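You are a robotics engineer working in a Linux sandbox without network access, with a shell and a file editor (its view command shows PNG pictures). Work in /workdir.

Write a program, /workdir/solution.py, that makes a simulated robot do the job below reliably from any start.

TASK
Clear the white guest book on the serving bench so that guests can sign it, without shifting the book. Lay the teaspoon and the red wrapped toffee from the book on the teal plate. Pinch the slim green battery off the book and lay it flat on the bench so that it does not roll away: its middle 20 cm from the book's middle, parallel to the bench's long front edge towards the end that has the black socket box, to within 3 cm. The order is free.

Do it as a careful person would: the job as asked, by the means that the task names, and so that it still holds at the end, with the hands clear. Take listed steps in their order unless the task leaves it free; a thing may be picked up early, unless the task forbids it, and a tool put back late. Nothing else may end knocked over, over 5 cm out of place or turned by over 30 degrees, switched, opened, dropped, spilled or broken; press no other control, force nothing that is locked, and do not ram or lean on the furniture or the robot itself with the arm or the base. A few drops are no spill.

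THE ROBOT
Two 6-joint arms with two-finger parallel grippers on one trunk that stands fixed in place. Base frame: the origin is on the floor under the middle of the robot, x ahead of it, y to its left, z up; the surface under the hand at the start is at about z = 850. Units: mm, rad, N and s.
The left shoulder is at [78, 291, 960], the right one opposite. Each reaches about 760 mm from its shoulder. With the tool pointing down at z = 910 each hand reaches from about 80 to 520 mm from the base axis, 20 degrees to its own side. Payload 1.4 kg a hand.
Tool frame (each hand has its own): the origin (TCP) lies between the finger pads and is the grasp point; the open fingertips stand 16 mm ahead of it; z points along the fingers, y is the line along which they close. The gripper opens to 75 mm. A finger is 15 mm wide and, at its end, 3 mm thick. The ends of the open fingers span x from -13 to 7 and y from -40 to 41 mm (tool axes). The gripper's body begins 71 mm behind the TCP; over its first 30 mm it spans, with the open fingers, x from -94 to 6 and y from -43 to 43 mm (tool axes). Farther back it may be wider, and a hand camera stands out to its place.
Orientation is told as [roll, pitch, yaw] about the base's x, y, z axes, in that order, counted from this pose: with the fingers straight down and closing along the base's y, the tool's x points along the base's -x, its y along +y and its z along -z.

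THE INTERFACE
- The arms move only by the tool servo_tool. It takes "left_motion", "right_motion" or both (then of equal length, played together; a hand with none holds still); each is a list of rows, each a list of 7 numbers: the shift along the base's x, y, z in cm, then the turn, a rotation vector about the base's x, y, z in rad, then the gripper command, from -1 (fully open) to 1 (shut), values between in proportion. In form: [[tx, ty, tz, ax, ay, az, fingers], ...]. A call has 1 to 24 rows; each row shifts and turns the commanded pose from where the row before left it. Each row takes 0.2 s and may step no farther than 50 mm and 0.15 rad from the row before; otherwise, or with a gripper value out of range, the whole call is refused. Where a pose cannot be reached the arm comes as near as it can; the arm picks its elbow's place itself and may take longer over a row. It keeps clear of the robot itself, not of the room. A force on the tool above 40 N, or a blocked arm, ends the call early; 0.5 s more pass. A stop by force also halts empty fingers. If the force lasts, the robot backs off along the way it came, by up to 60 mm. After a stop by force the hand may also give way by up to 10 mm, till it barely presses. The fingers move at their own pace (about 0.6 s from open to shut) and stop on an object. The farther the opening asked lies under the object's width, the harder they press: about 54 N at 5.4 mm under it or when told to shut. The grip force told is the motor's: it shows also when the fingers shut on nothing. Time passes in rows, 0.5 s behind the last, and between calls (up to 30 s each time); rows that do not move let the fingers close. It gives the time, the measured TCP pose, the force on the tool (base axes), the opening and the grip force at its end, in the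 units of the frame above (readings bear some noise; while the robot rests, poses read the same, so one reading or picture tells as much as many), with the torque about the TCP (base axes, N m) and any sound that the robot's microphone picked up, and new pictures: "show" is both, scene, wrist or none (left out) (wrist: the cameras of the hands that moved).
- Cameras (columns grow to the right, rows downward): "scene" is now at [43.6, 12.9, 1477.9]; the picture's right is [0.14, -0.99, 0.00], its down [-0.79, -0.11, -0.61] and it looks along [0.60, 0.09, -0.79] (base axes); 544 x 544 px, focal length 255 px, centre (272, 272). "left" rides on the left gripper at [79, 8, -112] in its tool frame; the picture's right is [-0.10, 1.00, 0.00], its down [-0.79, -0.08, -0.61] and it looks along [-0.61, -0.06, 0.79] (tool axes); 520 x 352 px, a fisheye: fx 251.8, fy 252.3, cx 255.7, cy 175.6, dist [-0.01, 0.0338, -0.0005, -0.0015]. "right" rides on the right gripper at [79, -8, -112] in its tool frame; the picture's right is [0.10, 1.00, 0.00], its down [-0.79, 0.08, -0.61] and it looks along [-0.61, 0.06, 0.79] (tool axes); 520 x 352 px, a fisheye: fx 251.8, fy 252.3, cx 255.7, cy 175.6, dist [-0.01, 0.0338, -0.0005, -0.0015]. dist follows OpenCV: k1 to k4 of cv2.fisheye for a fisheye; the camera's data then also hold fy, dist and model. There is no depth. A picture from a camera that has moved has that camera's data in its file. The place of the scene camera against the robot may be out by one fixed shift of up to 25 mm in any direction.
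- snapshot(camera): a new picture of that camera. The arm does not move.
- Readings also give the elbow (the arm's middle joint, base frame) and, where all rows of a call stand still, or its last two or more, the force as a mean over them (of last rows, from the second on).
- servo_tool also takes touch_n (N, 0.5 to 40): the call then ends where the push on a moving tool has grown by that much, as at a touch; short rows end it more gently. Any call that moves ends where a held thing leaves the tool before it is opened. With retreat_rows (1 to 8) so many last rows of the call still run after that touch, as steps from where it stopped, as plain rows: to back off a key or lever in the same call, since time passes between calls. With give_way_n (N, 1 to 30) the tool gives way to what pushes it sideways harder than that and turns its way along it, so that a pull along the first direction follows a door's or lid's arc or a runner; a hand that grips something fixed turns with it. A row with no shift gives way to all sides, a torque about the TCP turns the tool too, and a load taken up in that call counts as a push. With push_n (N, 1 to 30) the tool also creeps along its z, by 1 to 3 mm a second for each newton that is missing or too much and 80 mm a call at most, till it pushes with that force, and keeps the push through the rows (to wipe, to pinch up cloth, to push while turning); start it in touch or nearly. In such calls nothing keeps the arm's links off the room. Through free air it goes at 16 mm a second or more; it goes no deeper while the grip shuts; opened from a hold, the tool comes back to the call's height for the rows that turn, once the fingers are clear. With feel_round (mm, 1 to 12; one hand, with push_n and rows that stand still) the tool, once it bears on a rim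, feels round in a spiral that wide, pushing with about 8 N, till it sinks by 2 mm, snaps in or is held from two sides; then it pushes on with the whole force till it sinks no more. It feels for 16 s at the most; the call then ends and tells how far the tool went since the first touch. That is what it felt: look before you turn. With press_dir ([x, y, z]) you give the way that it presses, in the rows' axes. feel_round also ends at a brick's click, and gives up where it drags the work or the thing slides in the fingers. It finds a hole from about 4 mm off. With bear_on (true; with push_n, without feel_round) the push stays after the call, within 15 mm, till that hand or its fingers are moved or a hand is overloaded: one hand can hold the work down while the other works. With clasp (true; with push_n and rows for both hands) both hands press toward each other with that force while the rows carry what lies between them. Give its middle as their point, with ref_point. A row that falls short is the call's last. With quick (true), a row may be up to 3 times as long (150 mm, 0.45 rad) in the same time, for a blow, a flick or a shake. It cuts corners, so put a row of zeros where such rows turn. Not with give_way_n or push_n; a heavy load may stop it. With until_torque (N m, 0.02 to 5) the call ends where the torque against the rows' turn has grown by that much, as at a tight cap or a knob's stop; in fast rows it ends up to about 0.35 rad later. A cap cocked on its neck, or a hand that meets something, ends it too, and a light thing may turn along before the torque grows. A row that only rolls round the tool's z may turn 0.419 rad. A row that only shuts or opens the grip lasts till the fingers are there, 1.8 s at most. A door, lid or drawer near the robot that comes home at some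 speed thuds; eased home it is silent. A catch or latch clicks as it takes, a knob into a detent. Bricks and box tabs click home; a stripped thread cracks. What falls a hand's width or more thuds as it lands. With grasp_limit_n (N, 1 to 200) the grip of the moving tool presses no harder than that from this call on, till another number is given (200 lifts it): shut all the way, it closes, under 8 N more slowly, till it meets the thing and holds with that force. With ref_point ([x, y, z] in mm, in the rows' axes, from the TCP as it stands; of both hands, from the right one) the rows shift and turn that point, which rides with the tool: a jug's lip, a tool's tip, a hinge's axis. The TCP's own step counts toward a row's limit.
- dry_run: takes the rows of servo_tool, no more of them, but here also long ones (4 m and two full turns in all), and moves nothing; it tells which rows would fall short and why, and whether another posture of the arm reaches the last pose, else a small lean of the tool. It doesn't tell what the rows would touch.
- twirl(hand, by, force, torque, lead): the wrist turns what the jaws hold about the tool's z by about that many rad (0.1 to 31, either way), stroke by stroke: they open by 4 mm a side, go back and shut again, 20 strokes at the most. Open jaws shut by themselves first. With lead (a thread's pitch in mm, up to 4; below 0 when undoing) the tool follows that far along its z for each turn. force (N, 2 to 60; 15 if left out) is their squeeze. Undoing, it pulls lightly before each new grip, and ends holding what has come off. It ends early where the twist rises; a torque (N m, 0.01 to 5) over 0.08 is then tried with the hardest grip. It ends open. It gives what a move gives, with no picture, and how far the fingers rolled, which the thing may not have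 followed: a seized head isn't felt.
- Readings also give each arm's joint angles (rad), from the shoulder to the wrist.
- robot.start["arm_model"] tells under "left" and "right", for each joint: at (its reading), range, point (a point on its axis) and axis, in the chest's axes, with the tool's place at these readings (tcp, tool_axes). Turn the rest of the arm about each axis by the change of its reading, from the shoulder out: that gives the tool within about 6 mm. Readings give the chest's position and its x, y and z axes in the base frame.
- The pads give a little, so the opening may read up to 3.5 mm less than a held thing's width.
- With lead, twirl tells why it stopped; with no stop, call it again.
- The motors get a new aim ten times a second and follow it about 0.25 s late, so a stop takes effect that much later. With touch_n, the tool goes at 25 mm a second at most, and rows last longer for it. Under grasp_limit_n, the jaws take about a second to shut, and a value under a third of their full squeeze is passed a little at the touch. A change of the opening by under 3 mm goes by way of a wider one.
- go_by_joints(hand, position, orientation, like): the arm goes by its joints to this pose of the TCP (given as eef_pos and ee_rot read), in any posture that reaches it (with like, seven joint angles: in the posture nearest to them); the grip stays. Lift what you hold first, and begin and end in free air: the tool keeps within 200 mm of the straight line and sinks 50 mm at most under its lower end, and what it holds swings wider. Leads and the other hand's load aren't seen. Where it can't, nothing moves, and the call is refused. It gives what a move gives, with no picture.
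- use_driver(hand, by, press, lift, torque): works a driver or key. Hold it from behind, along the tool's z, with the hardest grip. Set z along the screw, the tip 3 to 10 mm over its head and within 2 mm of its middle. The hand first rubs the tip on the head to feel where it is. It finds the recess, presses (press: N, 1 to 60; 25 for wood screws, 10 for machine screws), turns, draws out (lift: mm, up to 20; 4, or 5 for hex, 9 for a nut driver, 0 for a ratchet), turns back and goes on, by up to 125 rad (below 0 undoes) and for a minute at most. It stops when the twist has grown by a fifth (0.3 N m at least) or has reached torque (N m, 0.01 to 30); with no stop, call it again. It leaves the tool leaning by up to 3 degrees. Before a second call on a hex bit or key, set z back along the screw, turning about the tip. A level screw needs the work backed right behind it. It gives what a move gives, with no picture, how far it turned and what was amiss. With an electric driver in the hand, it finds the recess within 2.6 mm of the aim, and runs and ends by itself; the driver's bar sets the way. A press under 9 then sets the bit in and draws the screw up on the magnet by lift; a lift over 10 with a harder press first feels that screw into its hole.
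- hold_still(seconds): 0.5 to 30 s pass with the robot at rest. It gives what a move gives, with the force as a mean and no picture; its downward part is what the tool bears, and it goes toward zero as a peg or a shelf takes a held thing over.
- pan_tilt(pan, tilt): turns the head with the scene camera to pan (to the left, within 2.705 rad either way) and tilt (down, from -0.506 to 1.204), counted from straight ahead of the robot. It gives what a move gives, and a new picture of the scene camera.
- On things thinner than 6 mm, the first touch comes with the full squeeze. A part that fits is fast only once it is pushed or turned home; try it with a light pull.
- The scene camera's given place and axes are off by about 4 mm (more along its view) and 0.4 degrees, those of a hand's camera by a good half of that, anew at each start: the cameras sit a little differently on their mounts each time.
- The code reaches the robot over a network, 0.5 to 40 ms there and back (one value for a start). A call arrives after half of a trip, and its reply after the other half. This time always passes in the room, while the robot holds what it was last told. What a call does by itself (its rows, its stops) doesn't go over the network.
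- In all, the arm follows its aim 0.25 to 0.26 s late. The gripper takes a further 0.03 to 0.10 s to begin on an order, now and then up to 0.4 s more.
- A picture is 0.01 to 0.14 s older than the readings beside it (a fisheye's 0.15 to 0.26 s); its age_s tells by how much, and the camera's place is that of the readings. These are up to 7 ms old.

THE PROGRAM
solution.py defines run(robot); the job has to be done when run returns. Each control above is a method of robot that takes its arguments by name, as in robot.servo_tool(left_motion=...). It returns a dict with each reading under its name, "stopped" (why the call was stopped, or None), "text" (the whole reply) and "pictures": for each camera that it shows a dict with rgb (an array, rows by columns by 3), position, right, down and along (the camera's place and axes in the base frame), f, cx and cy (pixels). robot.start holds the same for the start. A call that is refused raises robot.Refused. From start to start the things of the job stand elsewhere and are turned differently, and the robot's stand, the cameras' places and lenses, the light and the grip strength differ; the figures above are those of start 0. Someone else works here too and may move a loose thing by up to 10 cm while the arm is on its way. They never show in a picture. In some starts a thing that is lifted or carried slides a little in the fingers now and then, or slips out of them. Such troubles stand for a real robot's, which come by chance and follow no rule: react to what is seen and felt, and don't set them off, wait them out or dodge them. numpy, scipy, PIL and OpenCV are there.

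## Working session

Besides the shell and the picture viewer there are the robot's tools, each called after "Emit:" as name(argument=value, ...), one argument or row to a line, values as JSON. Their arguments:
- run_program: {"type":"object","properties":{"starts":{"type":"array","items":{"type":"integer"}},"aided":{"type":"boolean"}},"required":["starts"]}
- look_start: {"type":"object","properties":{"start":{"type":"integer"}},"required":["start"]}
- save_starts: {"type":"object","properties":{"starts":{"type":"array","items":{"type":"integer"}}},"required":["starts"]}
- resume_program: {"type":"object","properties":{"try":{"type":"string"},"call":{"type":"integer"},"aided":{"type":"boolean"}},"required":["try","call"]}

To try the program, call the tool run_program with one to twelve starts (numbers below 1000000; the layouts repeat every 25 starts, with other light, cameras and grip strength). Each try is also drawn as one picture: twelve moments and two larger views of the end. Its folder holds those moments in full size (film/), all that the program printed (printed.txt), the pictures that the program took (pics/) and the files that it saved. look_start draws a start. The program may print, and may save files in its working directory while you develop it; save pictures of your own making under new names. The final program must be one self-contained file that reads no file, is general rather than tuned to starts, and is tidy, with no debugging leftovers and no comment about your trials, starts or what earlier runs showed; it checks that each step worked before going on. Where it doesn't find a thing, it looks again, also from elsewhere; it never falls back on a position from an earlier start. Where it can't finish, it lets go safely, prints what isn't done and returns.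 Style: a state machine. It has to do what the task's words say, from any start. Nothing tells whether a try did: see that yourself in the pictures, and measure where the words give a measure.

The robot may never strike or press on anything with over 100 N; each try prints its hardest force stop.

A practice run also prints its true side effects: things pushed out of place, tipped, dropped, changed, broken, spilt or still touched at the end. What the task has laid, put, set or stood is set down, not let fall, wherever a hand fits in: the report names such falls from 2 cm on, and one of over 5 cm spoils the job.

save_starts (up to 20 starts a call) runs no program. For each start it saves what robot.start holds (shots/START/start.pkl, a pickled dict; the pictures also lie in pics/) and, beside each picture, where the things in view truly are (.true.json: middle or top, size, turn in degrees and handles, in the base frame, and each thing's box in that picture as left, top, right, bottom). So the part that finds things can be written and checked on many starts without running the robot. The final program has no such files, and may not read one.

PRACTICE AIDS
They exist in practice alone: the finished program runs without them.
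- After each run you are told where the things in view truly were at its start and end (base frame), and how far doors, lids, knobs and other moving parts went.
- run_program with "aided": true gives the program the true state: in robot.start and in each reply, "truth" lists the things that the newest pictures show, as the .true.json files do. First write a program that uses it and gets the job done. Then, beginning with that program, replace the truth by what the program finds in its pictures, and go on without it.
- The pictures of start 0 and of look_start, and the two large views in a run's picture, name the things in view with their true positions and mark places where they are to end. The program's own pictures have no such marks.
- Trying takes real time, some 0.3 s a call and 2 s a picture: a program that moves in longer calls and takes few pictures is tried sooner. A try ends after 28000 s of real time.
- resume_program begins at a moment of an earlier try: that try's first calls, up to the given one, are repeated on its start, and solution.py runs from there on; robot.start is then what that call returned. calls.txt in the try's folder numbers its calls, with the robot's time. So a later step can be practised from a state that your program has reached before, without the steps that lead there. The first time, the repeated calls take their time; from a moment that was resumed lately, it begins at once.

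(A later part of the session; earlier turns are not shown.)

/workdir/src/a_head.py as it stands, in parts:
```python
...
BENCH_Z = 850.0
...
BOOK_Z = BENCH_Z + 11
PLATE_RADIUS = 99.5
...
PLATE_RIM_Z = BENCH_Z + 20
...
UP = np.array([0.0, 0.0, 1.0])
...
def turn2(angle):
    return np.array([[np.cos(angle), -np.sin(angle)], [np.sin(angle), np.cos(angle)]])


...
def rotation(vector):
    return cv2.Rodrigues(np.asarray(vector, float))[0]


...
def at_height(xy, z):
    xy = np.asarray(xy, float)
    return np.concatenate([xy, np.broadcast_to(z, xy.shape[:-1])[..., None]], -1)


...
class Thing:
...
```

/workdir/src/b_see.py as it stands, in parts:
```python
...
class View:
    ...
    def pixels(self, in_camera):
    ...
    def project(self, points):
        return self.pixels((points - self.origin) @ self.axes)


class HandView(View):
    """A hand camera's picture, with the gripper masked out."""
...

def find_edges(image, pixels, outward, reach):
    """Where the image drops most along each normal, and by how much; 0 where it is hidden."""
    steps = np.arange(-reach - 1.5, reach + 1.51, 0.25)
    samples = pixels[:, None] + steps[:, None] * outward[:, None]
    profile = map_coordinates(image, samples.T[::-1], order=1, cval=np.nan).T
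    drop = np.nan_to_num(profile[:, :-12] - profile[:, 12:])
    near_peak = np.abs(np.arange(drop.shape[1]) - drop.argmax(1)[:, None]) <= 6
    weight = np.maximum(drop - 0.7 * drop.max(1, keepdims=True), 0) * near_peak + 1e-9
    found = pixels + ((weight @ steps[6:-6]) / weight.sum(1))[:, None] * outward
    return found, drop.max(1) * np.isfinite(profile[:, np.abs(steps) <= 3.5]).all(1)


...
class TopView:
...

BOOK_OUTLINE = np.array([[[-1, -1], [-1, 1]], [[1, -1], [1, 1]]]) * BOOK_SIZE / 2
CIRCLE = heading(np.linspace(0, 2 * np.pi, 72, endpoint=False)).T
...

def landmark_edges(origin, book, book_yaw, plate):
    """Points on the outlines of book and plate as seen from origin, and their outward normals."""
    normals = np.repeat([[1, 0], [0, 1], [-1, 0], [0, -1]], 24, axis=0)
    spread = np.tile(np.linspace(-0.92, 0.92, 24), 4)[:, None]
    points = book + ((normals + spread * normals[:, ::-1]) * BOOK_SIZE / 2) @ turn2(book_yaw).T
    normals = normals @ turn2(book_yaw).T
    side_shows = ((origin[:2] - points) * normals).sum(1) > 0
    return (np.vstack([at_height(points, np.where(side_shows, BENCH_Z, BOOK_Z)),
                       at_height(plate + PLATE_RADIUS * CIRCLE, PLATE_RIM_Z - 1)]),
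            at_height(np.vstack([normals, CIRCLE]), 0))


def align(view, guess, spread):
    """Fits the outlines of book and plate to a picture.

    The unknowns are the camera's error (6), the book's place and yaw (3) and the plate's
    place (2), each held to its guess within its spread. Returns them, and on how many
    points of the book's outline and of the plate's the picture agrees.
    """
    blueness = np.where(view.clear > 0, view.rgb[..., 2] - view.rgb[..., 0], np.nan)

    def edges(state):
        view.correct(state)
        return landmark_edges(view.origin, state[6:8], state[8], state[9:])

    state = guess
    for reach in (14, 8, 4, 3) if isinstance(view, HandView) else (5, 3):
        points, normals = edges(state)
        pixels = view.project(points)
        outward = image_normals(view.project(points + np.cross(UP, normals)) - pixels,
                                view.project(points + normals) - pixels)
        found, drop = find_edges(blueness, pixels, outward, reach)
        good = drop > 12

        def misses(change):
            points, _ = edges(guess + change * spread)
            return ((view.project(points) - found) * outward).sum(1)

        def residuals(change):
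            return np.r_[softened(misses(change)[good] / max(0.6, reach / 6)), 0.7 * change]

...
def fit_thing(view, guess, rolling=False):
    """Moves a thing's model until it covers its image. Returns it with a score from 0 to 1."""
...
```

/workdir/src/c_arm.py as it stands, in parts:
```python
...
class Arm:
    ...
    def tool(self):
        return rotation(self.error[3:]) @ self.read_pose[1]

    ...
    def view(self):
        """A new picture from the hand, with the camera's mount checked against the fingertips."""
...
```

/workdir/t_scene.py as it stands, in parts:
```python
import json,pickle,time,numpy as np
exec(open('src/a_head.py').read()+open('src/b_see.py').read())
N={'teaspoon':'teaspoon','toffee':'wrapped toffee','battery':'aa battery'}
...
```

```bash
cd /workdir; awk '/SURVEY/{n++} n<=2' runs/015_start0/printed.txt | cut -c1-260 | head -90
```

```text
[0.0 #0] SURVEY
      move [290.0, 450.0, 1010.0] err [1.1, 1.3, -1.2] [0.3, 0.1, -0.1] elbow 1.69
      move [398.0, -300.0, 936.0] err [0.1, 0.4, -0.8] [-0.0, 0.3, 0.0] elbow 1.47
      move [328.0, -300.0, 971.0] err [-0.4, 0.1, -0.2] [-0.0, 0.0, 0.1] elbow 1.7
      move [290.0, -450.0, 1010.0] err [0.8, -1.4, 0.1] [-0.4, -0.2, 0.1] elbow 1.69
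    align [0.0, 0.0, -6.0] [0.1, 0.1, -0.0] plate [0.2, 234.4] 96 72
    survey book [516.7, 66.5] edge 0.0 148.0 bat [519.4, 13.7] -0.1 z861 s0.48 (true [518.0, 13.0, 868.0] 0 tilt 0) | tea [517.5, 142.2] -0.1 z861 s0.67 (true [518.0, 143.0, 868.0] 0 tilt 0) | tof [518.2, 88.0] 178.2 z861 s0.39 (true [518.0, 88.0, 867.0] 0 til
[9.1 #5] CHOOSE
    plan battery right along 0 aside 0 yaw 0.0 open 36.4 tilt [29.0, 29.0] goal [516.7, -133.5] -0.1 cost 4.9
[9.1 #5] APPROACH
      move [464.0, -26.0, 955.0] err [-0.0, 0.7, 1.4] [0.4, 0.3, -0.1] elbow 1.13
      move [514.0, 7.0, 920.0] err [-0.6, -0.5, 3.0] [0.1, -0.3, -0.2] elbow 0.71
    align [2.5, -9.5, -0.3] [-4.4, -0.9, 2.6] plate [1.0, 237.9] 69 32
    sight bat [518.6, 13.2] 0.0 z861 s0.58 (true [518.0, 13.0, 868.0] 0 tilt 0) | tea [516.8, 142.3] -0.5 z861 s0.53 (true [518.0, 143.0, 868.0] 0 tilt 0) | tof [517.7, 88.2] -178.6 z861 s0.80 (true [518.0, 88.0, 867.0] 0 tilt 0) mount [] 0
    plan battery right along 0 aside 0 yaw 0.0 open 36.4 tilt [29.0, 29.0] goal [516.7, -133.5] 0.0 cost 4.9
[18.1 #8] STRADDLE
      move [513.0, 7.0, 904.0] err [-1.0, 0.5, -3.3] [-0.3, 0.2, 0.2] elbow 0.84
    align [-1.2, -6.8, 0.1] [-4.5, -0.9, 2.6] plate [1.5, 238.3] 70 33
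    sight bat [519.1, 12.9] 0.4 z861 s0.50 (true [518.0, 13.0, 868.0] 0 tilt 0) | tea [516.3, 142.2] -0.7 z861 s0.49 (true [518.0, 143.0, 868.0] 0 tilt 0) | tof [517.7, 88.2] -178.6 z861 s0.79 (true [518.0, 88.0, 867.0] 0 tilt 0) mount [[-2.1, -3.4, 3.4]] 1
        shift [3.4, -2.3, -2.0] [510.1, 8.1, 900.9]
        shift [2.0, -1.2, -2.0] [512.9, 6.0, 901.2]
        shift [0.2, 0.2, -6.0] [513.7, 6.6, 895.7]
        shift [-0.3, -0.2, -6.0] [514.3, 7.1, 889.2]
        shift [-0.7, -0.5, -4.8] [512.2, 5.7, 880.7]
      creep True err [-1.0, -0.6, -1.1]
    align [-1.5, -6.6, -0.0] [-4.6, -0.8, 2.5] plate [2.6, 239.4] 69 28
    sight bat [519.7, 13.3] 0.1 z861 s0.38 (true [518.0, 13.0, 868.0] 0 tilt 0) | tea [514.7, 142.1] -0.3 z861 s0.45 (true [518.0, 143.0, 868.0] 0 tilt 0) | tof [517.5, 88.2] -177.6 z861 s0.79 (true [518.0, 88.0, 867.0] 0 tilt 0) mount [[-2.2, -3.4, 3.5]] 2
[26.5 #16] PINCH
        shift [0.0, 1.0, -0.0] [511.7, 5.6, 880.1]
    align [-1.3, -6.8, 0.1] [-4.6, -0.8, 2.4] plate [2.5, 239.3] 69 28
    sight bat [518.4, 13.3] 0.6 z861 s0.38 (true [518.0, 13.0, 868.0] 0 tilt 0) | tea [514.8, 142.4] -0.3 z861 s0.46 (true [518.0, 143.0, 868.0] 0 tilt 0) | tof [517.2, 88.2] -177.6 z861 s0.79 (true [518.0, 88.0, 867.0] 0 tilt 0) mount [[-2.1, -3.4, 3.4]] 3
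        shift [0.0, 1.0, -0.0] [512.5, 6.7, 881.8]
    align [-0.7, -7.5, 0.3] [-4.6, -0.9, 2.4] plate [2.3, 239.5] 66 29
    sight bat [518.4, 13.4] 0.3 z861 s0.40 (true [518.0, 13.0, 868.0] 0 tilt 0) | tea [514.7, 142.1] -0.6 z861 s0.45 (true [518.0, 143.0, 868.0] 0 tilt 0) | tof [517.7, 88.5] -178.8 z861 s0.80 (true [518.0, 88.0, 867.0] 0 tilt 0) mount [[-2.1, -3.4, 3.4]] 4
      fingers 0.0 gap 13.2 21.7 [513.4, 6.6, 884.7]
[34.2 #21] CARRY
      move [513.0, 7.0, 894.0] err [1.3, 1.1, 1.3] [0.3, -0.3, -0.0] elbow 0.86
      move [513.0, -134.0, 894.0] err [-3.0, -0.2, -6.0] [-0.3, 0.6, -0.4] elbow 1.47
    align [-0.1, -19.2, -0.6] [-4.2, -0.4, 2.6] plate [2.3, 239.5] 49 0
[38.6 #24] SET_DOWN
      move [513.0, -134.0, 889.0] err [1.5, 1.3, 0.2] [0.1, -0.4, 0.2] elbow 1.45
        shift [-1.0, -0.8, -6.0] [515.5, -132.6, 888.3]
        shift [-1.8, -1.1, -2.0] [512.7, -134.5, 882.5]
        shift [-0.0, 0.1, -4.8] [513.0, -133.7, 879.8]
        shift [-0.2, -0.4, -3.1] [512.7, -134.3, 876.6]
      creep True err [0.0, 0.1, 1.5]
        shift [-0.0, -0.0, -2.0] [512.9, -133.8, 875.2]
        shift [-0.0, -0.0, -2.0] [513.0, -133.3, 872.5]
        shift [-0.0, -0.0, -2.0] [512.8, -133.5, 871.3]
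        shift [-0.0, -0.0, -2.0] [513.7, -133.1, 870.8]
        shift [-0.0, -0.0, -2.0] [514.2, -133.1, 870.7]
        shift [0.0, 0.0, 4.2] [514.1, -132.8, 870.8]
      touch True z-expected -0.3 [11.4, 8.7, 5.5, 4.1, 1.4, 0.2, -0.3, -0.4, -0.3]
[47.4 #35] RELEASE
      fingers 18.2 gap 18.2 0.1 [514.1, -132.8, 870.2]
      fingers 36.4 gap 36.3 0.2 [514.2, -133.1, 870.2]
      move [514.0, -133.0, 895.0] err [1.3, 0.1, -1.1] [0.1, -0.1, 0.0] elbow 1.45
[52.5 #38] SURVEY
      move [516.0, -133.0, 936.0] err [1.0, 0.7, 0.2] [-0.0, 0.0, 0.1] elbow 1.32
      move [451.0, -156.0, 971.0] err [-1.1, 1.6, -2.0] [0.0, 0.4, 0.3] elbow 1.59
      move [290.0, -450.0, 1010.0] err [0.9, -1.5, 0.3] [0.2, 0.1, 0.1] elbow 1.68
    align [0.0, 0.0, -6.3] [0.1, 0.0, -0.0] plate [0.2, 234.4] 96 72
    survey book [517.0, 66.5] edge 0.0 148.0 bat [515.5, -113.8] -0.5 z850 s0.59 (true [518.0, -117.0, 857.0] 0 tilt 13) | tea [518.2, 142.4] -0.2 z861 s0.67 (true [518.0, 143.0, 868.0] 0 tilt 0) | tof [518.3, 88.5] -179.0 z861 s0.39 (true [518.0, 88.0, 867.0]
[60.0 #42] CHOOSE
    plan teaspoon left along 10 aside 0 yaw 0.0 open 25.8 tilt [25.0, 25.0] goal [523.2, 300.9] -0.2 cost 2.7
[60.0 #42] APPROACH
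      move [467.0, 156.0, 955.0] err [1.1, -1.5, -1.2] [-0.3, 0.0, 0.2] elbow 1.46
      move [523.0, 136.0, 920.0] err [-0.9, 1.8, 1.3] [0.2, 0.1, 0.2] elbow 1.2
    align [0.8, -7.1, 2.5] [1.6, -1.0, -0.9] plate [0.5, 236.2] 61 39
    sight bat [515.5, -113.8] -0.5 z850 s0.59 (true [518.0, -117.0, 857.0] 0 tilt 13) | tea [517.3, 143.5] -0.6 z861 s0.67 (true [518.0, 143.0, 868.0] 0 tilt 0) | tof [517.8, 88.1] 178.8 z861 s0.78 (true [518.0, 88.0, 867.0] 0 tilt 0) mount [] 0
    plan teaspoon left along 10 aside 0 yaw 0.0 open 25.8 tilt [25.0, 25.0] goal [523.5, 302.6] -0.6 cost 2.7
[66.8 #45] STRADDLE
      move [522.0, 137.0, 904.0] err [0.1, -0.9, 0.6] [0.0, 0.1, -0.2] elbow 1.27
    align [-1.3, -8.0, 1.6] [1.7, -1.1, -0.8] plate [0.2, 236.0] 62 40
    sight bat [515.5, -113.8] -0.5 z850 s0.59 (true [518.0, -117.0, 857.0] 0 tilt 13) | tea [517.8, 143.4] -0.4 z861 s0.64 (true [518.0, 143.0, 868.0] 0 tilt 0) | tof [517.8, 88.4] 178.8 z861 s0.79 (true [518.0, 88.0, 867.0] 0 tilt 0) mount [[-2.2, 1.5, 0.7]] 
        shift [1.5, 1.0, -6.0] [522.9, 136.1, 900.7]
        shift [-0.2, 0.5, -6.0] [522.0, 136.6, 894.1]
        shift [0.4, 0.2, -6.0] [521.8, 136.6, 887.7]
        shift [0.6, 0.2, -3.8] [522.5, 136.3, 884.8]
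        shift [0.1, 0.4, -1.9] [523.8, 137.0, 882.9]
      creep True err [1.1, 0.1, 1.1]
    align [-1.1, -7.8, 2.2] [1.7, -1.0, -0.8] plate [0.1, 236.3] 57 38
    sight bat [515.5, -113.8] -0.5 z850 s0.59 (true [518.0, -117.0, 857.0] 0 tilt 13) | tea [517.5, 143.2] -0.2 z861 s0.56 (true [518.0, 143.0, 868.0] 0 tilt 0) | tof [517.6, 88.2] 177.2 z861 s0.81 (true [518.0, 88.0, 867.0] 0 tilt 0) mount [[-2.2, 1.5, 0.7]] 
[73.9 #53] PINCH
        shift [-0.0, -0.6, -0.0] [523.9, 137.3, 883.4]
    align [-1.1, -7.8, 2.2] [1.7, -1.1, -0.8] plate [0.1, 236.3] 58 38
    sight bat [515.5, -113.8] -0.5 z850 s0.59 (true [518.0, -117.0, 857.0] 0 tilt 13) | tea [518.3, 143.3] -0.2 z861 s0.55 (true [518.0, 143.0, 868.0] 0 tilt 0) | tof [517.6, 88.3] 178.4 z861 s0.81 (true [518.0, 88.0, 867.0] 0 tilt 0) mount [[-2.2, 1.5, 0.7]] 
        shift [-0.0, -0.6, -0.0] [522.9, 136.9, 882.0]
    align [-0.8, -7.3, 1.8] [1.6, -1.1, -0.8] plate [0.1, 236.3] 56 38
    sight bat [515.5, -113.8] -0.5 z850 s0.59 (true [518.0, -117.0, 857.0] 0 tilt 13) | tea [517.8, 143.5] -0.1 z861 s0.54 (true [518.0, 143.0, 868.0] 0 tilt 0) | tof [517.6, 88.1] 177.8 z861 s0.82 (true [518.0, 88.0, 867.0] 0 tilt 0) mount [[-2.2, 1.5, 0.7]] 
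```

```bash
cd /workdir; awk '/SURVEY/{n++} n<=2' runs/015_start18/printed.txt | cut -c1-260 | head -90; cat tl.py
```

```text
[0.0 #0] SURVEY
      move [290.0, 450.0, 1010.0] err [-0.8, -0.9, -1.6] [0.1, 0.2, -0.2] elbow 1.7
      move [290.0, -450.0, 1010.0] err [0.7, -0.4, -0.6] [0.1, -0.1, 0.0] elbow 1.69
    align [0.0, -0.0, -0.9] [0.3, 0.0, -0.0] plate [-12.2, 235.9] 96 72
    survey book [497.6, -11.9] edge -0.5 166.9 bat [487.5, -71.4] -0.7 z861 s0.57 (true [488.0, -72.0, 868.0] 0 tilt 0) | tea [488.0, 57.1] -0.2 z861 s0.68 (true [488.0, 58.0, 868.0] 0 tilt 0) | tof [487.5, 2.4] 176.8 z861 s0.55 (true [488.0, 3.0, 867.0] 0 til
[6.0 #3] CHOOSE
    plan battery right along 0 aside 0 yaw 0.0 open 36.4 tilt [25.0, 25.0] goal [495.8, -211.9] -0.7 cost 2.9
[6.0 #3] APPROACH
      move [440.0, -99.0, 955.0] err [-1.7, 0.0, -1.2] [-0.3, 0.2, 0.2] elbow 1.45
      move [493.0, -71.0, 920.0] err [-0.2, -0.7, 1.0] [-0.2, 0.2, -0.0] elbow 1.17
    align [6.6, 7.1, 6.7] [1.4, -2.9, -2.7] plate [-11.7, 240.1] 61 28
    sight bat [488.0, -72.1] -0.2 z861 s0.59 (true [488.0, -72.0, 868.0] 0 tilt 0) | tea [488.5, 57.3] -0.6 z861 s0.49 (true [488.0, 58.0, 868.0] 0 tilt 0) | tof [488.0, 3.1] -178.6 z861 s0.83 (true [488.0, 3.0, 867.0] 0 tilt 0) mount [[1.6, 0.8, 1.1]] 1
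    plan battery right along 0 aside 0 yaw 0.0 open 36.4 tilt [25.0, 25.0] goal [495.8, -211.9] -0.2 cost 2.9
[15.0 #6] STRADDLE
      move [494.0, -72.0, 904.0] err [-0.2, -0.4, -3.0] [-0.1, 0.1, 0.0] elbow 1.24
    align [6.6, 7.3, 6.6] [1.1, -3.0, -2.8] plate [-11.6, 240.8] 71 29
    sight bat [488.0, -72.0] 0.5 z861 s0.54 (true [488.0, -72.0, 868.0] 0 tilt 0) | tea [487.5, 57.4] -0.7 z861 s0.45 (true [488.0, 58.0, 868.0] 0 tilt 0) | tof [488.0, 3.4] -178.8 z861 s0.84 (true [488.0, 3.0, 867.0] 0 tilt 0) mount [[1.5, 0.9, 1.4]] 2
        shift [0.2, 0.1, -6.0] [494.4, -71.4, 898.3]
        shift [-0.5, -0.3, -6.0] [493.2, -71.4, 892.2]
        shift [0.2, -0.3, -6.0] [494.0, -71.2, 885.8]
        shift [-0.3, -0.5, -2.5] [492.4, -72.5, 881.4]
      creep True err [-1.2, -0.6, -0.5]
    align [6.2, 7.1, 6.7] [1.0, -3.0, -3.0] plate [-10.9, 241.4] 71 27
    sight bat [488.5, -71.9] -0.5 z861 s0.47 (true [488.0, -72.0, 868.0] 0 tilt 0) | tea [487.5, 57.4] -0.7 z861 s0.45 (true [488.0, 58.0, 868.0] 0 tilt 0) | tof [488.0, 3.4] -178.8 z861 s0.82 (true [488.0, 3.0, 867.0] 0 tilt 0) mount [[1.5, 0.9, 1.3]] 3
[22.2 #13] PINCH
        shift [0.0, 1.0, -0.0] [492.1, -73.2, 881.2]
    align [6.2, 6.9, 6.6] [1.1, -3.0, -2.9] plate [-10.9, 241.6] 70 27
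    sight bat [487.2, -72.3] -0.1 z861 s0.46 (true [488.0, -72.0, 868.0] 0 tilt 0) | tea [487.5, 57.4] -0.7 z861 s0.45 (true [488.0, 58.0, 868.0] 0 tilt 0) | tof [487.8, 3.4] -177.8 z861 s0.81 (true [488.0, 3.0, 867.0] 0 tilt 0) mount [[1.5, 0.8, 1.2]] 4
      fingers 0.0 gap 13.2 24.3 [492.2, -73.2, 880.5]
[28.3 #16] CARRY
      move [492.0, -73.0, 893.0] err [-0.3, 0.0, -0.5] [-0.3, 0.5, -0.0] elbow 1.25
      move [491.0, -213.0, 893.0] err [0.0, 1.7, -0.2] [-0.1, 0.2, 0.2] elbow 1.6
    align [1.1, -8.4, 15.6] [-0.5, 0.8, -4.5] plate [-10.9, 241.6] 38 0
[32.9 #19] SET_DOWN
      move [491.0, -213.0, 888.0] err [-0.3, 0.3, 1.0] [0.3, 0.1, -0.1] elbow 1.69
        shift [0.2, -0.2, -6.0] [491.2, -212.6, 885.9]
        shift [-0.1, -0.3, -6.0] [491.7, -213.2, 882.9]
        shift [-0.4, 0.1, -5.8] [492.6, -212.3, 880.3]
        shift [-1.0, -0.5, -4.1] [493.2, -212.3, 878.7]
        shift [-1.4, -0.5, -3.0] [494.1, -212.2, 878.6]
        shift [-2.0, -0.6, -2.0] [494.2, -212.0, 878.5]
        shift [-2.1, -0.7, -2.0] [494.1, -212.2, 878.5]
        shift [-2.0, -0.6, -2.0] [494.1, -212.4, 878.5]
        shift [-2.0, -0.4, -2.0] [494.1, -212.5, 878.5]
        shift [-2.0, -0.4, -2.0] [494.1, -212.3, 878.3]
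        shift [-2.0, -0.5, -2.0] [494.1, -212.3, 878.3]
        shift [-2.0, -0.5, -2.0] [493.9, -211.8, 878.4]
        shift [-1.9, -0.8, -2.0] [494.1, -212.4, 878.2]
        shift [-2.0, -0.4, -2.0] [494.0, -212.5, 878.1]
        shift [-1.9, -0.4, -2.0] [494.1, -212.4, 877.8]
        shift [-2.0, -0.4, -2.0] [494.1, -212.3, 876.9]
      creep False err [3.1, 0.8, 2.9]
        shift [-0.0, -0.0, -2.0] [494.3, -212.1, 876.4]
        shift [-0.0, -0.0, -2.0] [494.6, -211.8, 876.4]
        shift [-0.0, -0.0, -2.0] [495.0, -212.1, 875.9]
        shift [-0.0, -0.0, -2.0] [495.2, -212.0, 875.2]
        shift [-0.0, -0.0, -2.0] [495.5, -211.8, 874.7]
        shift [-0.0, -0.0, -2.0] [495.7, -212.2, 874.7]
        shift [0.0, 0.0, 8.3] [495.6, -212.0, 874.9]
      touch True z-expected 4.9 [7.8, 6.9, 6.4, 6.4, 5.9, 5.2, 4.7, 4.7, 4.9]
[51.5 #43] RELEASE
      fingers 18.2 gap 18.1 0.1 [495.8, -210.6, 874.7]
      fingers 36.4 gap 35.7 0.1 [495.4, -203.2, 875.6]
      move [495.0, -203.0, 901.0] err [-18.9, -8.4, -22.8] [-0.8, 5.2, -0.3] elbow 1.88
[56.3 #46] SURVEY
      move [476.0, -212.0, 936.0] err [-18.4, -7.7, -17.4] [-0.8, 4.5, -0.4] elbow 1.78
      move [389.0, -233.0, 971.0] err [-9.7, -6.2, -9.9] [-0.8, 2.8, -0.4] elbow 1.94
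      move [290.0, -450.0, 1010.0] err [-6.6, -4.1, -8.4] [-0.1, 2.1, -0.4] elbow 1.8
    align [0.0, -0.0, -1.0] [0.3, 0.0, -0.0] plate [-12.3, 235.9] 96 72
    survey book [497.5, -12.0] edge -0.5 166.9 bat [494.5, -196.2] 0.0 z850 s0.51 (true [500.0, -199.0, 857.0] 1 tilt 64) | tea [488.0, 57.1] -0.2 z861 s0.68 (true [488.0, 58.0, 868.0] 0 tilt 0) | tof [487.5, 2.4] 176.8 z861 s0.54 (true [488.0, 3.0, 867.0] 0 t
[63.6 #50] CHOOSE
    plan teaspoon left along 10 aside 0 yaw 0.0 open 25.8 tilt [25.0, 25.0] goal [491.1, 223.9] -0.2 cost 3.4
[63.6 #50] APPROACH
      move [451.0, 86.0, 955.0] err [0.1, 1.0, 0.5] [0.2, 0.1, 0.4] elbow 1.35
      move [503.0, 57.0, 920.0] err [-0.1, 1.1, 0.7] [-0.0, -0.1, -0.0] elbow 1.05
    align [9.6, 3.6, -3.1] [-0.4, 1.6, 0.5] plate [-12.7, 238.1] 54 35
    sight bat [494.5, -196.2] 0.0 z850 s0.51 (true [500.0, -199.0, 857.0] 1 tilt 64) | tea [488.8, 58.6] -1.6 z861 s0.56 (true [488.0, 58.0, 868.0] 0 tilt 0) | tof [488.3, 3.0] 179.1 z861 s0.83 (true [488.0, 3.0, 867.0] 0 tilt 0) mount [[1.0, 1.8, 0.1]] 1
    plan teaspoon left along 10 aside 0 yaw 0.0 open 25.8 tilt [25.0, 25.0] goal [490.7, 226.0] -1.6 cost 3.2
[70.8 #53] STRADDLE
      move [504.0, 58.0, 904.0] err [-0.8, 0.6, -2.2] [0.1, 0.3, 0.0] elbow 1.21
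    align [10.2, 5.5, -4.3] [-0.3, 1.7, 0.8] plate [-13.3, 238.2] 58 37
    sight bat [494.5, -196.2] 0.0 z850 s0.51 (true [500.0, -199.0, 857.0] 1 tilt 64) | tea [488.2, 58.3] -0.9 z861 s0.59 (true [488.0, 58.0, 868.0] 0 tilt 0) | tof [487.8, 3.0] 178.2 z861 s0.84 (true [488.0, 3.0, 867.0] 0 tilt 0) mount [[1.0, 1.9, 0.0]] 2
        shift [-0.2, -1.8, -6.0] [503.8, 59.6, 896.5]
        shift [-0.1, -0.9, -6.0] [503.9, 58.2, 893.3]
        shift [-0.1, -0.0, -6.0] [503.5, 58.5, 887.8]
        shift [0.1, -0.2, -3.8] [504.5, 57.5, 887.0]
        shift [-0.5, 0.4, -3.3] [503.4, 57.7, 882.9]
      creep True err [-0.3, -0.5, 1.0]
    align [10.4, 6.2, -4.0] [-0.3, 1.7, 0.7] plate [-13.0, 238.4] 61 36
    sight bat [494.5, -196.2] 0.0 z850 s0.51 (true [500.0, -199.0, 857.0] 1 tilt 64) | tea [487.5, 58.0] -0.6 z861 s0.56 (true [488.0, 58.0, 868.0] 0 tilt 0) | tof [487.5, 3.3] 178.0 z861 s0.86 (true [488.0, 3.0, 867.0] 0 tilt 0) mount [[1.0, 1.9, 0.2]] 3
import sys,pickle,numpy as np
run,name=sys.argv[1],sys.argv[2]; d=pickle.load(open(f'runs/{run}/log.pkl','rb'))
last=None
for i,(n,k,r) in enumerate(d['log']):
    for t in r.get('truth',[]):
        if name in t['name']:
            x={k:v for k,v in t.items() if k not in('name','box','boxes','picture_box')}
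            s=str(x)
            if s!=last: print(i+1,r['t'],list(r.get('pictures',{})),s)
            last=s
```

View /workdir/runs/015_start18/film.png

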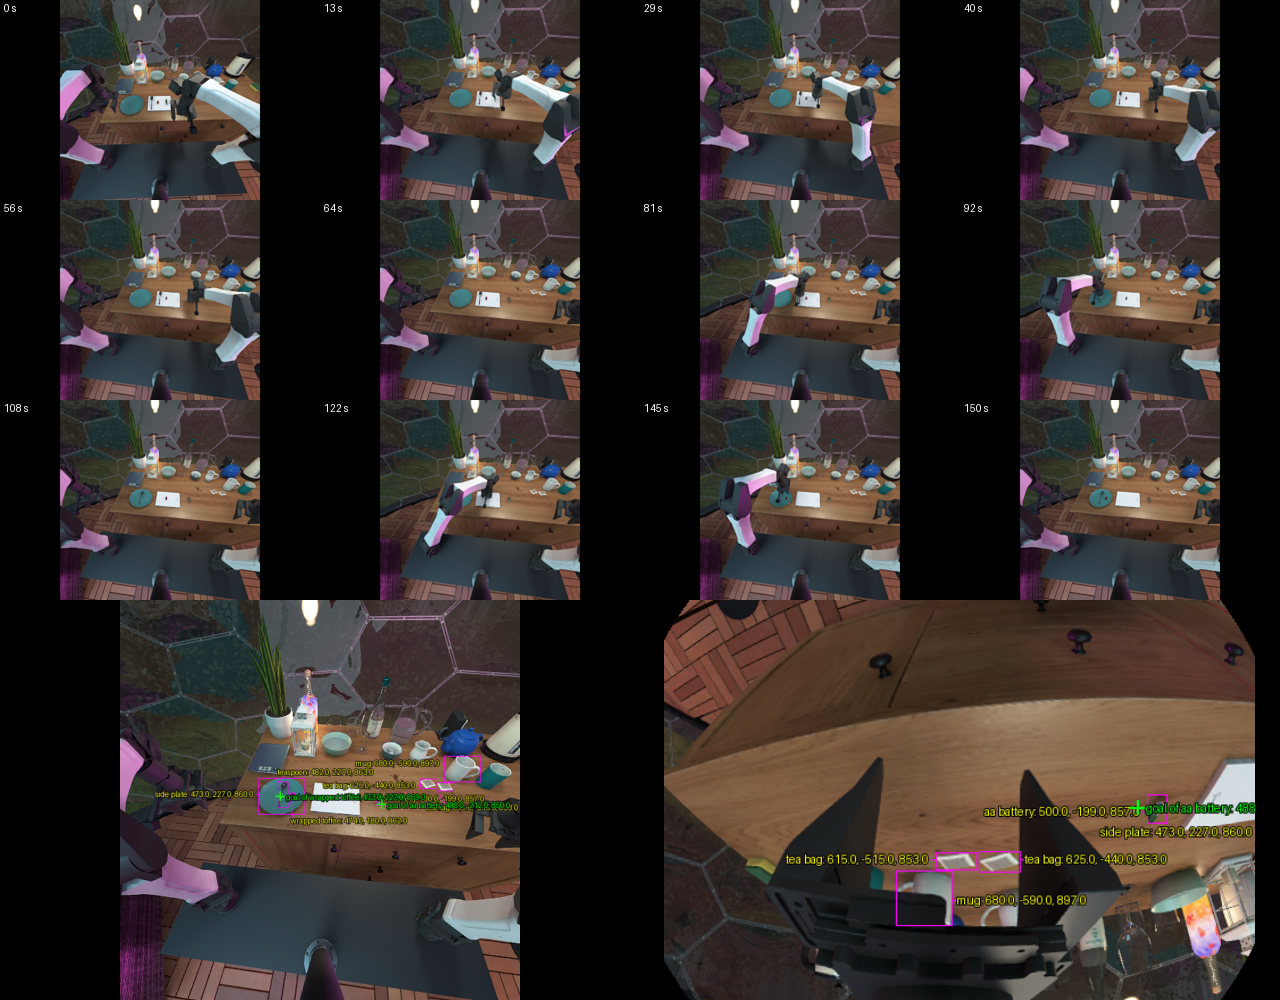

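```bash
cd /workdir; cat ov.py; python3 ov.py 015_start0 | head -3;  python3 ov.py 015_start18 | head -3
```

```text
"""ov.py run n1 n2 ... : overlay of true things on hand pictures (log index)"""
import sys,pickle,numpy as np,cv2
import solution as S
from scipy.spatial.transform import Rotation as Rot
run=sys.argv[1]; d=pickle.load(open(f'runs/{run}/log.pkl','rb'))
evs=[e for e in d['ev'] if 'scene' not in d['log'][e['n']-1][2]['pictures']]
N={'teaspoon':S.SPOON,'wrapped toffee':S.TOFFEE,'aa battery':S.BATTERY}
if len(sys.argv)<3: print([e['n'] for e in evs]); sys.exit()
tiles=[]
for n in map(int,sys.argv[2:]):
    e=[e for e in evs if e['n']==n][0]; rep=d['log'][n-1][2]; side=list(rep['pictures'])[0]; pic=rep['pictures'][side]
    v=S.View(pic); v.origin=e['origin']; v.axes=e['axes']
    Z=2; im=cv2.resize(pic['rgb'],None,fx=Z,fy=Z,interpolation=cv2.INTER_CUBIC).copy()
    st=e['state']; pts,_=S.landmark_edges(v.origin,st[6:8],st[8],st[9:])
    for p in v.project(pts): cv2.circle(im,tuple(np.round((p+.5)*Z-.5).astype(int).tolist()),1,(255,0,255),-1)
    T={t['name']:t for t in rep.get('truth',[])}
    if 'guest book' in T:
        sh=st[6:8]-T['guest book']['centre'][:2]
        for name,k in N.items():
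            if name in T:
                t=T[name]; z=861 if t['centre'][2]>866 else 855 if t['centre'][2]>860 else 850
                th=S.Thing(k,np.array(t['centre'][:2])+sh,np.radians(t['yaw']),z)
                m=np.zeros(im.shape[:2],np.uint8); S.fill_sections(m,(v.project(S.body_sections(th))+.5)*Z-.5)
                cs,_=cv2.findContours(m,cv2.RETR_EXTERNAL,cv2.CHAIN_APPROX_NONE); cv2.drawContours(im,cs,-1,(255,255,0),1)
    im=im[::-1,::-1][120:620,120:920].copy()
    cv2.putText(im,str(n),(5,20),0,.7,(255,255,255),2); tiles.append(im)
if len(tiles)%2: tiles.append(tiles[0]*0)
cv2.imwrite('pics/ov.png',np.vstack([np.hstack(tiles[i:i+2]) for i in range(0,len(tiles),2)])[...,::-1])
[8, 10, 16, 18, 20, 24, 45, 47, 53, 55, 57, 59, 61, 63, 65, 67, 69, 71, 73, 77, 98, 100, 107, 111]
[6, 8, 13, 15, 19, 53, 55, 61, 65, 87, 89, 94, 98]
```

```bash
cd /workdir; sed -i 's/im=im\[::-1,::-1\]\[120:620,120:920\].copy()/im=im[::-1,::-1][60:704].copy()/' ov.py; python3 ov.py 015_start0 20 24; cp pics/ov.png pics/ova.png; python3 ov.py 015_start18 15 19; python3 -c "
import cv2,numpy as np
cv2.imwrite('pics/ov.png',np.vstack([cv2.imread('pics/ova.png'),cv2.imread('pics/ov.png')]))"
```

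```text
(no output)
```

View /workdir/pics/ov.png

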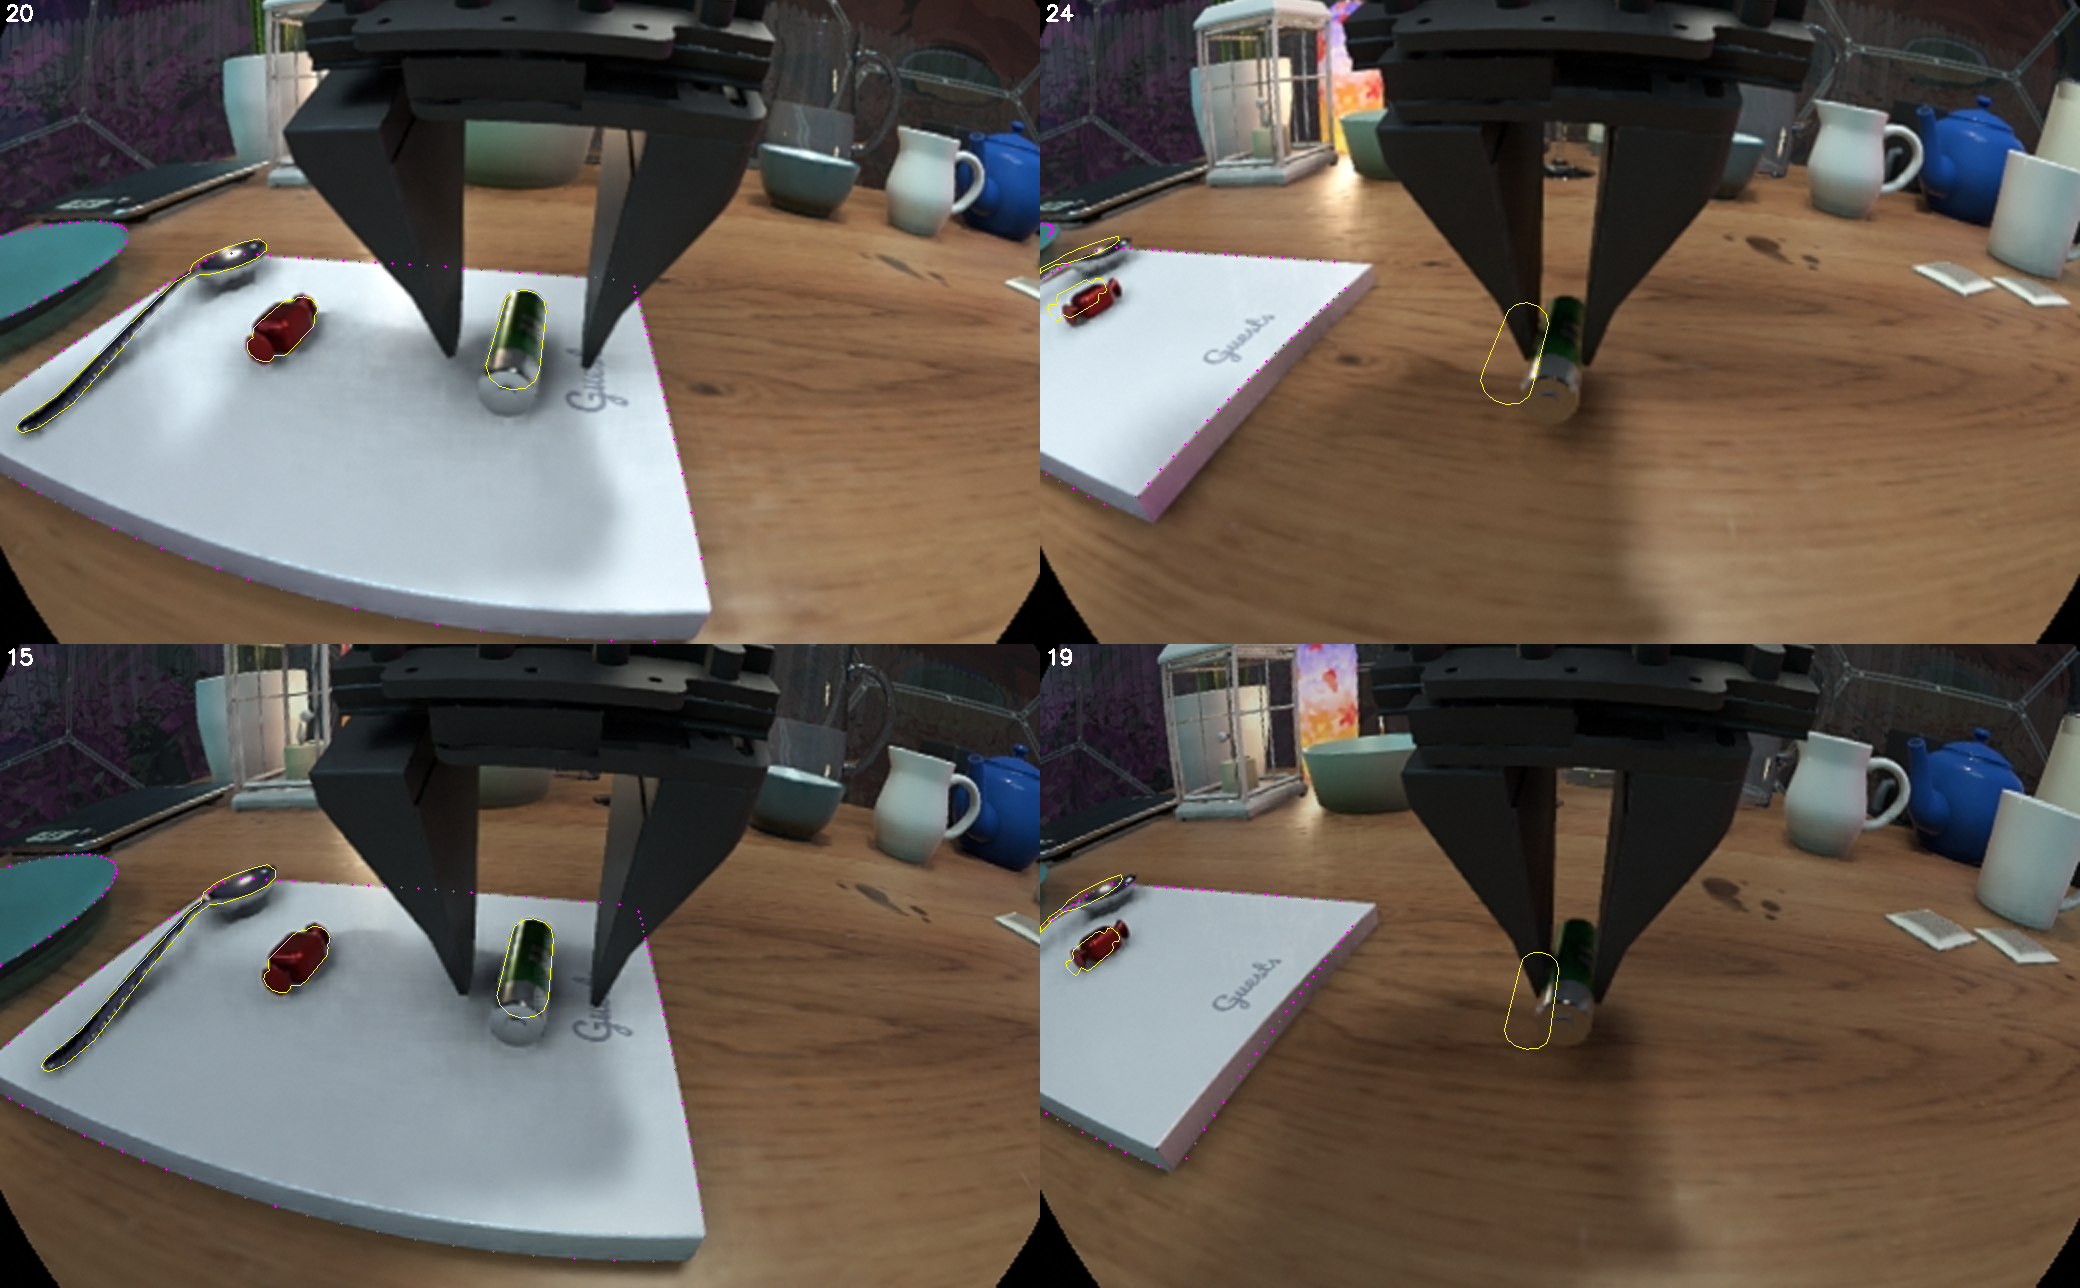

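```bash
cd /workdir; cp src/b_see.py /tmp/b_see_old.py; python3 - <<'E'
p='src/b_see.py'; s=open(p).read()
s=s.replace('''def find_edges(image, pixels, outward, reach):
    """Where the image drops most along each normal, and by how much; 0 where it is hidden."""
    steps = np.arange(-reach - 1.5, reach + 1.51, 0.25)
    samples = pixels[:, None] + steps[:, None] * outward[:, None]
    profile = map_coordinates(image, samples.T[::-1], order=1, cval=np.nan).T
''','''def find_edges(image, pixels, outward, reach, second=0):
    """Where the image drops most along each normal, and by how much; 0 where it is hidden.

    A second edge, that many pixels farther out, is matched together with the first.
    """
    steps = np.arange(-reach - 1.5, reach + 1.51, 0.25)
    profile = np.mean([map_coordinates(image, (starts[:, None] + steps[:, None] * outward[:, None]).T[::-1],
                                       order=1, cval=np.nan).T
                       for starts in (pixels, pixels + np.c_[second] * outward)], axis=0)
''')
s=s.replace('''def landmark_edges(origin, book, book_yaw, plate):
    """Points on the outlines of book and plate as seen from origin, and their outward normals."""
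''','''def landmark_edges(book, book_yaw, plate):
    """Points on the top edges of book and plate, their outward normals, and the edges' depths."""
''')
s=s.replace('''    normals = normals @ turn2(book_yaw).T
    side_shows = ((origin[:2] - points) * normals).sum(1) > 0
    return (np.vstack([at_height(points, np.where(side_shows, BENCH_Z, BOOK_Z)),
                       at_height(plate + PLATE_RADIUS * CIRCLE, PLATE_RIM_Z - 1)]),
            at_height(np.vstack([normals, CIRCLE]), 0))
''','''    return (np.vstack([at_height(points, BOOK_Z), at_height(plate + PLATE_RADIUS * CIRCLE, PLATE_RIM_Z)]),
            at_height(np.vstack([normals @ turn2(book_yaw).T, CIRCLE]), 0),
            np.repeat([BOOK_Z - BENCH_Z, 0], [len(points), len(CIRCLE)]))
''')
s=s.replace('''    blueness = np.where(view.clear > 0, view.rgb[..., 2] - view.rgb[..., 0], np.nan)
''','''    blueness = np.where(view.clear > 0, view.rgb[..., 2] - KRED * view.rgb[..., 0], np.nan)
''')
s=s.replace("landmark_edges(view.origin, state[6:8], state[8], state[9:])","landmark_edges(state[6:8], state[8], state[9:])")
s=s.replace("        points, normals = edges(state)\n","        points, normals, depths = edges(state)\n")
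s=s.replace("""        found, drop = find_edges(blueness, pixels, outward, reach)
""","""        side_shown = ((view.project(points - np.outer(depths, UP)) - pixels) * outward).sum(1)
        found, drop = find_edges(blueness, pixels, outward, reach, np.maximum(side_shown, 0))
""")
s=s.replace("            points, _ = edges(guess + change * spread)\n","            points = edges(guess + change * spread)[0]\n")
s=s.replace("BOOK_OUTLINE = np","KRED = 0.3\nBOOK_OUTLINE = np")
open(p,'w').write(s)
E
cat > t_align.py <<'E'
import sys,pickle,glob,numpy as np,types
from multiprocessing import Pool
def load(path,**kw):
    m=types.ModuleType('m'); sys.modules['m']=m; exec(open('src/a_head.py').read()+open(path).read(),m.__dict__); m.__dict__.update(kw); return m
N={'wrapped toffee':'TOFFEE','aa battery':'BATTERY'}
def work(a):
    run,path,kw=a; S=load(path,**kw); d=pickle.load(open(run+'/log.pkl','rb')); out=[]
    T={t['name']:t for t in d['start']['truth']}; i=0
    for e in d['ev']:
        while i<e['n']: T.update({t['name']:t for t in d['log'][i][2].get('truth',[])}); i+=1
        rep=d['log'][e['n']-1][2]; side=list(rep['pictures'])[0]; pic=rep['pictures'][side]
        if side=='scene': continue
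        tcp=np.array(rep[side+'_eef_pos']); tool=S.Rotation.from_euler('xyz',rep[side+'_ee_rot']).as_matrix()@S.TOOL_DOWN
        st=e['state']; R=S.rotation(st[3:6])
        v=S.HandView(pic,tcp,tool,rep[side+'_finger_gap'],tool.T@R.T@(e['origin']-tcp-st[:3]),tool.T@R.T@e['axes'])
        known=np.abs(e['guess'][3:6]).max()>0
        sh,tu=(4,.02) if known else (10,.05)
        s,nb,npl=S.align(v,e['guess'],np.array([sh]*3+[tu]*3+[.01,.01,1e-4,6,6]))
        off=s[6:8]-T['guest book']['centre'][:2]
        errs=[]
        for name,k in N.items():
            t=T[name]
            if t['centre'][2] in (867,868) and abs(t['tilt'])<20:
                th,sc=S.fit_thing(v,S.Thing(getattr(S,k),np.array(t['centre'][:2])+off,np.radians(t['yaw']),861.))
                if sc>.4: errs.append(th.xy-off-t['centre'][:2])
        out.append((run[5:],e['n'],side,s[:6],nb,npl,s[9:]-off-T['side plate']['centre'][:2],errs))
    return out
if __name__=='__main__':
    runs=[r for p in sys.argv[1].split(',') for r in sorted(glob.glob(f'runs/{p}*'))]
    for path,kw in [('/tmp/b_see_old.py',{})]+[('src/b_see.py',dict(KRED=k)) for k in (0,.3,.6)]:
        with Pool(4) as p: res=sum(p.map(work,[(r,path,kw) for r in runs]),[])
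        pl=np.array([r[6] for r in res if r[5]>=22]); er=np.array([x for r in res for x in r[7]])
        print(path,kw,len(res),'book n',np.mean([r[4] for r in res]).round(1),'plate n',np.mean([r[5] for r in res]).round(1),'plate',pl.mean(0).round(1),pl.std(0).round(1),'things',len(er),er.mean(0).round(2),er.std(0).round(2))
        for r in res:
            if r[5]<22 or r[4]<45: print('   ',r[:3],r[3][:3].round(1),np.degrees(r[3][3:]).round(1),r[4],r[5],r[6].round(1),[x.round(1) for x in r[7]])
E
nproc; time python3 t_align.py 015
```

```text
2
/tmp/b_see_old.py {} 53 book n 63.4 plate n 33.1 plate [0.9 0.9] [1.7 1.2] things 60 [-0.22  0.06] [1.15 2.22]
    ('015_start0', 24, 'right') [ -0.1 -19.2  -0.6] [-4.2 -0.4  2.6] 49 0 [2.3 3.5] [array([  0. , -14.5])]
    ('015_start1', 17, 'right') [-14.4  -2.4  -2.6] [ 0.6  0.7 -6.5] 59 0 [0.8 3. ] [array([-1.8, -7.3])]
    ('015_start1', 98, 'left') [-10.6 -11.7   7.9] [ 1.5 -2.5  0.3] 28 42 [ 2.1 -1. ] []
    ('015_start18', 19, 'right') [ 1.1 -8.4 15.6] [-0.5  0.8 -4.5] 38 0 [4.1 3.6] [array([6. , 0.3])]
src/b_see.py {'KRED': 0} 53 book n 63.3 plate n 32.4 plate [0.3 0.2] [1.4 1.8] things 60 [0.35 0.95] [1.78 2.93]
    ('015_start0', 8, 'right') [ 1.3 -3.8 19.3] [-5.3  7.5  1.2] 67 19 [-0.5  7.4] [array([ 8.2, 17. ]), array([10.2,  6.7])]
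    ('015_start0', 24, 'right') [-1.1 -6.8  0.4] [-4.2 -0.3  2.7] 53 0 [2.3 3.5] [array([0. , 0.9])]
    ('015_start1', 17, 'right') [-12.7  -5.   -1.3] [ 1.3  2.1 -5. ] 55 0 [0.8 3. ] [array([0. , 0.6])]
    ('015_start1', 98, 'left') [-11.1 -12.    8.4] [ 1.2 -2.7 -0.7] 42 42 [ 0.2 -1.6] []
    ('015_start18', 19, 'right') [6.5 3.5 6.3] [ 0.4 -2.9 -3. ] 54 0 [4.1 3.6] [array([0. , 0.3])]
src/b_see.py {'KRED': 0.3} 53 book n 63.3 plate n 32.7 plate [0.2 0. ] [1.4 0.5] things 60 [0.33 0.63] [1.76 2.31]
    ('015_start0', 8, 'right') [ 1.6 -3.7 19.2] [-5.3  7.6  1.2] 62 18 [-1.   6.3] [array([ 8.2, 16.9]), array([10.2,  6.7])]
    ('015_start0', 24, 'right') [-1.1 -6.8  0.4] [-4.2 -0.3  2.8] 53 0 [2.3 3.5] [array([0. , 0.9])]
    ('015_start1', 17, 'right') [-13.2  -3.9  -1.8] [ 1.   1.6 -5.5] 56 0 [0.8 3. ] [array([-0.5, -2.1])]
    ('015_start1', 98, 'left') [-11.3 -12.4   8.5] [ 1.3 -2.6 -0.6] 42 43 [ 0.3 -1.9] []
    ('015_start18', 19, 'right') [6.7 3.3 6.4] [ 0.4 -2.8 -2.9] 53 0 [4.1 3.6] [array([0.5, 0.9])]
src/b_see.py {'KRED': 0.6} 53 book n 63.1 plate n 32.7 plate [ 0. -0.] [1.5 0.6] things 60 [0.3  0.49] [1.85 2.49]
    ('015_start0', 8, 'right') [ 2.1 -3.8 19.1] [-5.2  7.7  1.2] 63 18 [-1.1  6.2] [array([ 8.8, 16.9]), array([10.5,  6.8])]
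    ('015_start0', 24, 'right') [-1.1 -7.   0.5] [-4.2 -0.2  2.8] 52 0 [2.3 3.5] [array([0. , 0.9])]
    ('015_start1', 17, 'right') [-14.   -2.1  -2.5] [ 0.5  0.8 -6.4] 54 0 [0.8 3. ] [array([-1. , -6.7])]
    ('015_start1', 98, 'left') [-11.5 -13.6   8.7] [ 1.3 -2.6 -0.3] 33 42 [ 0.4 -2.9] []
    ('015_start18', 19, 'right') [6.4 3.9 6.2] [ 0.3 -3.1 -3.1] 52 0 [4.1 3.6] [array([ 0. , -0.8])]
real	0m42.602s
user	1m12.477s
sys	0m2.881s
```

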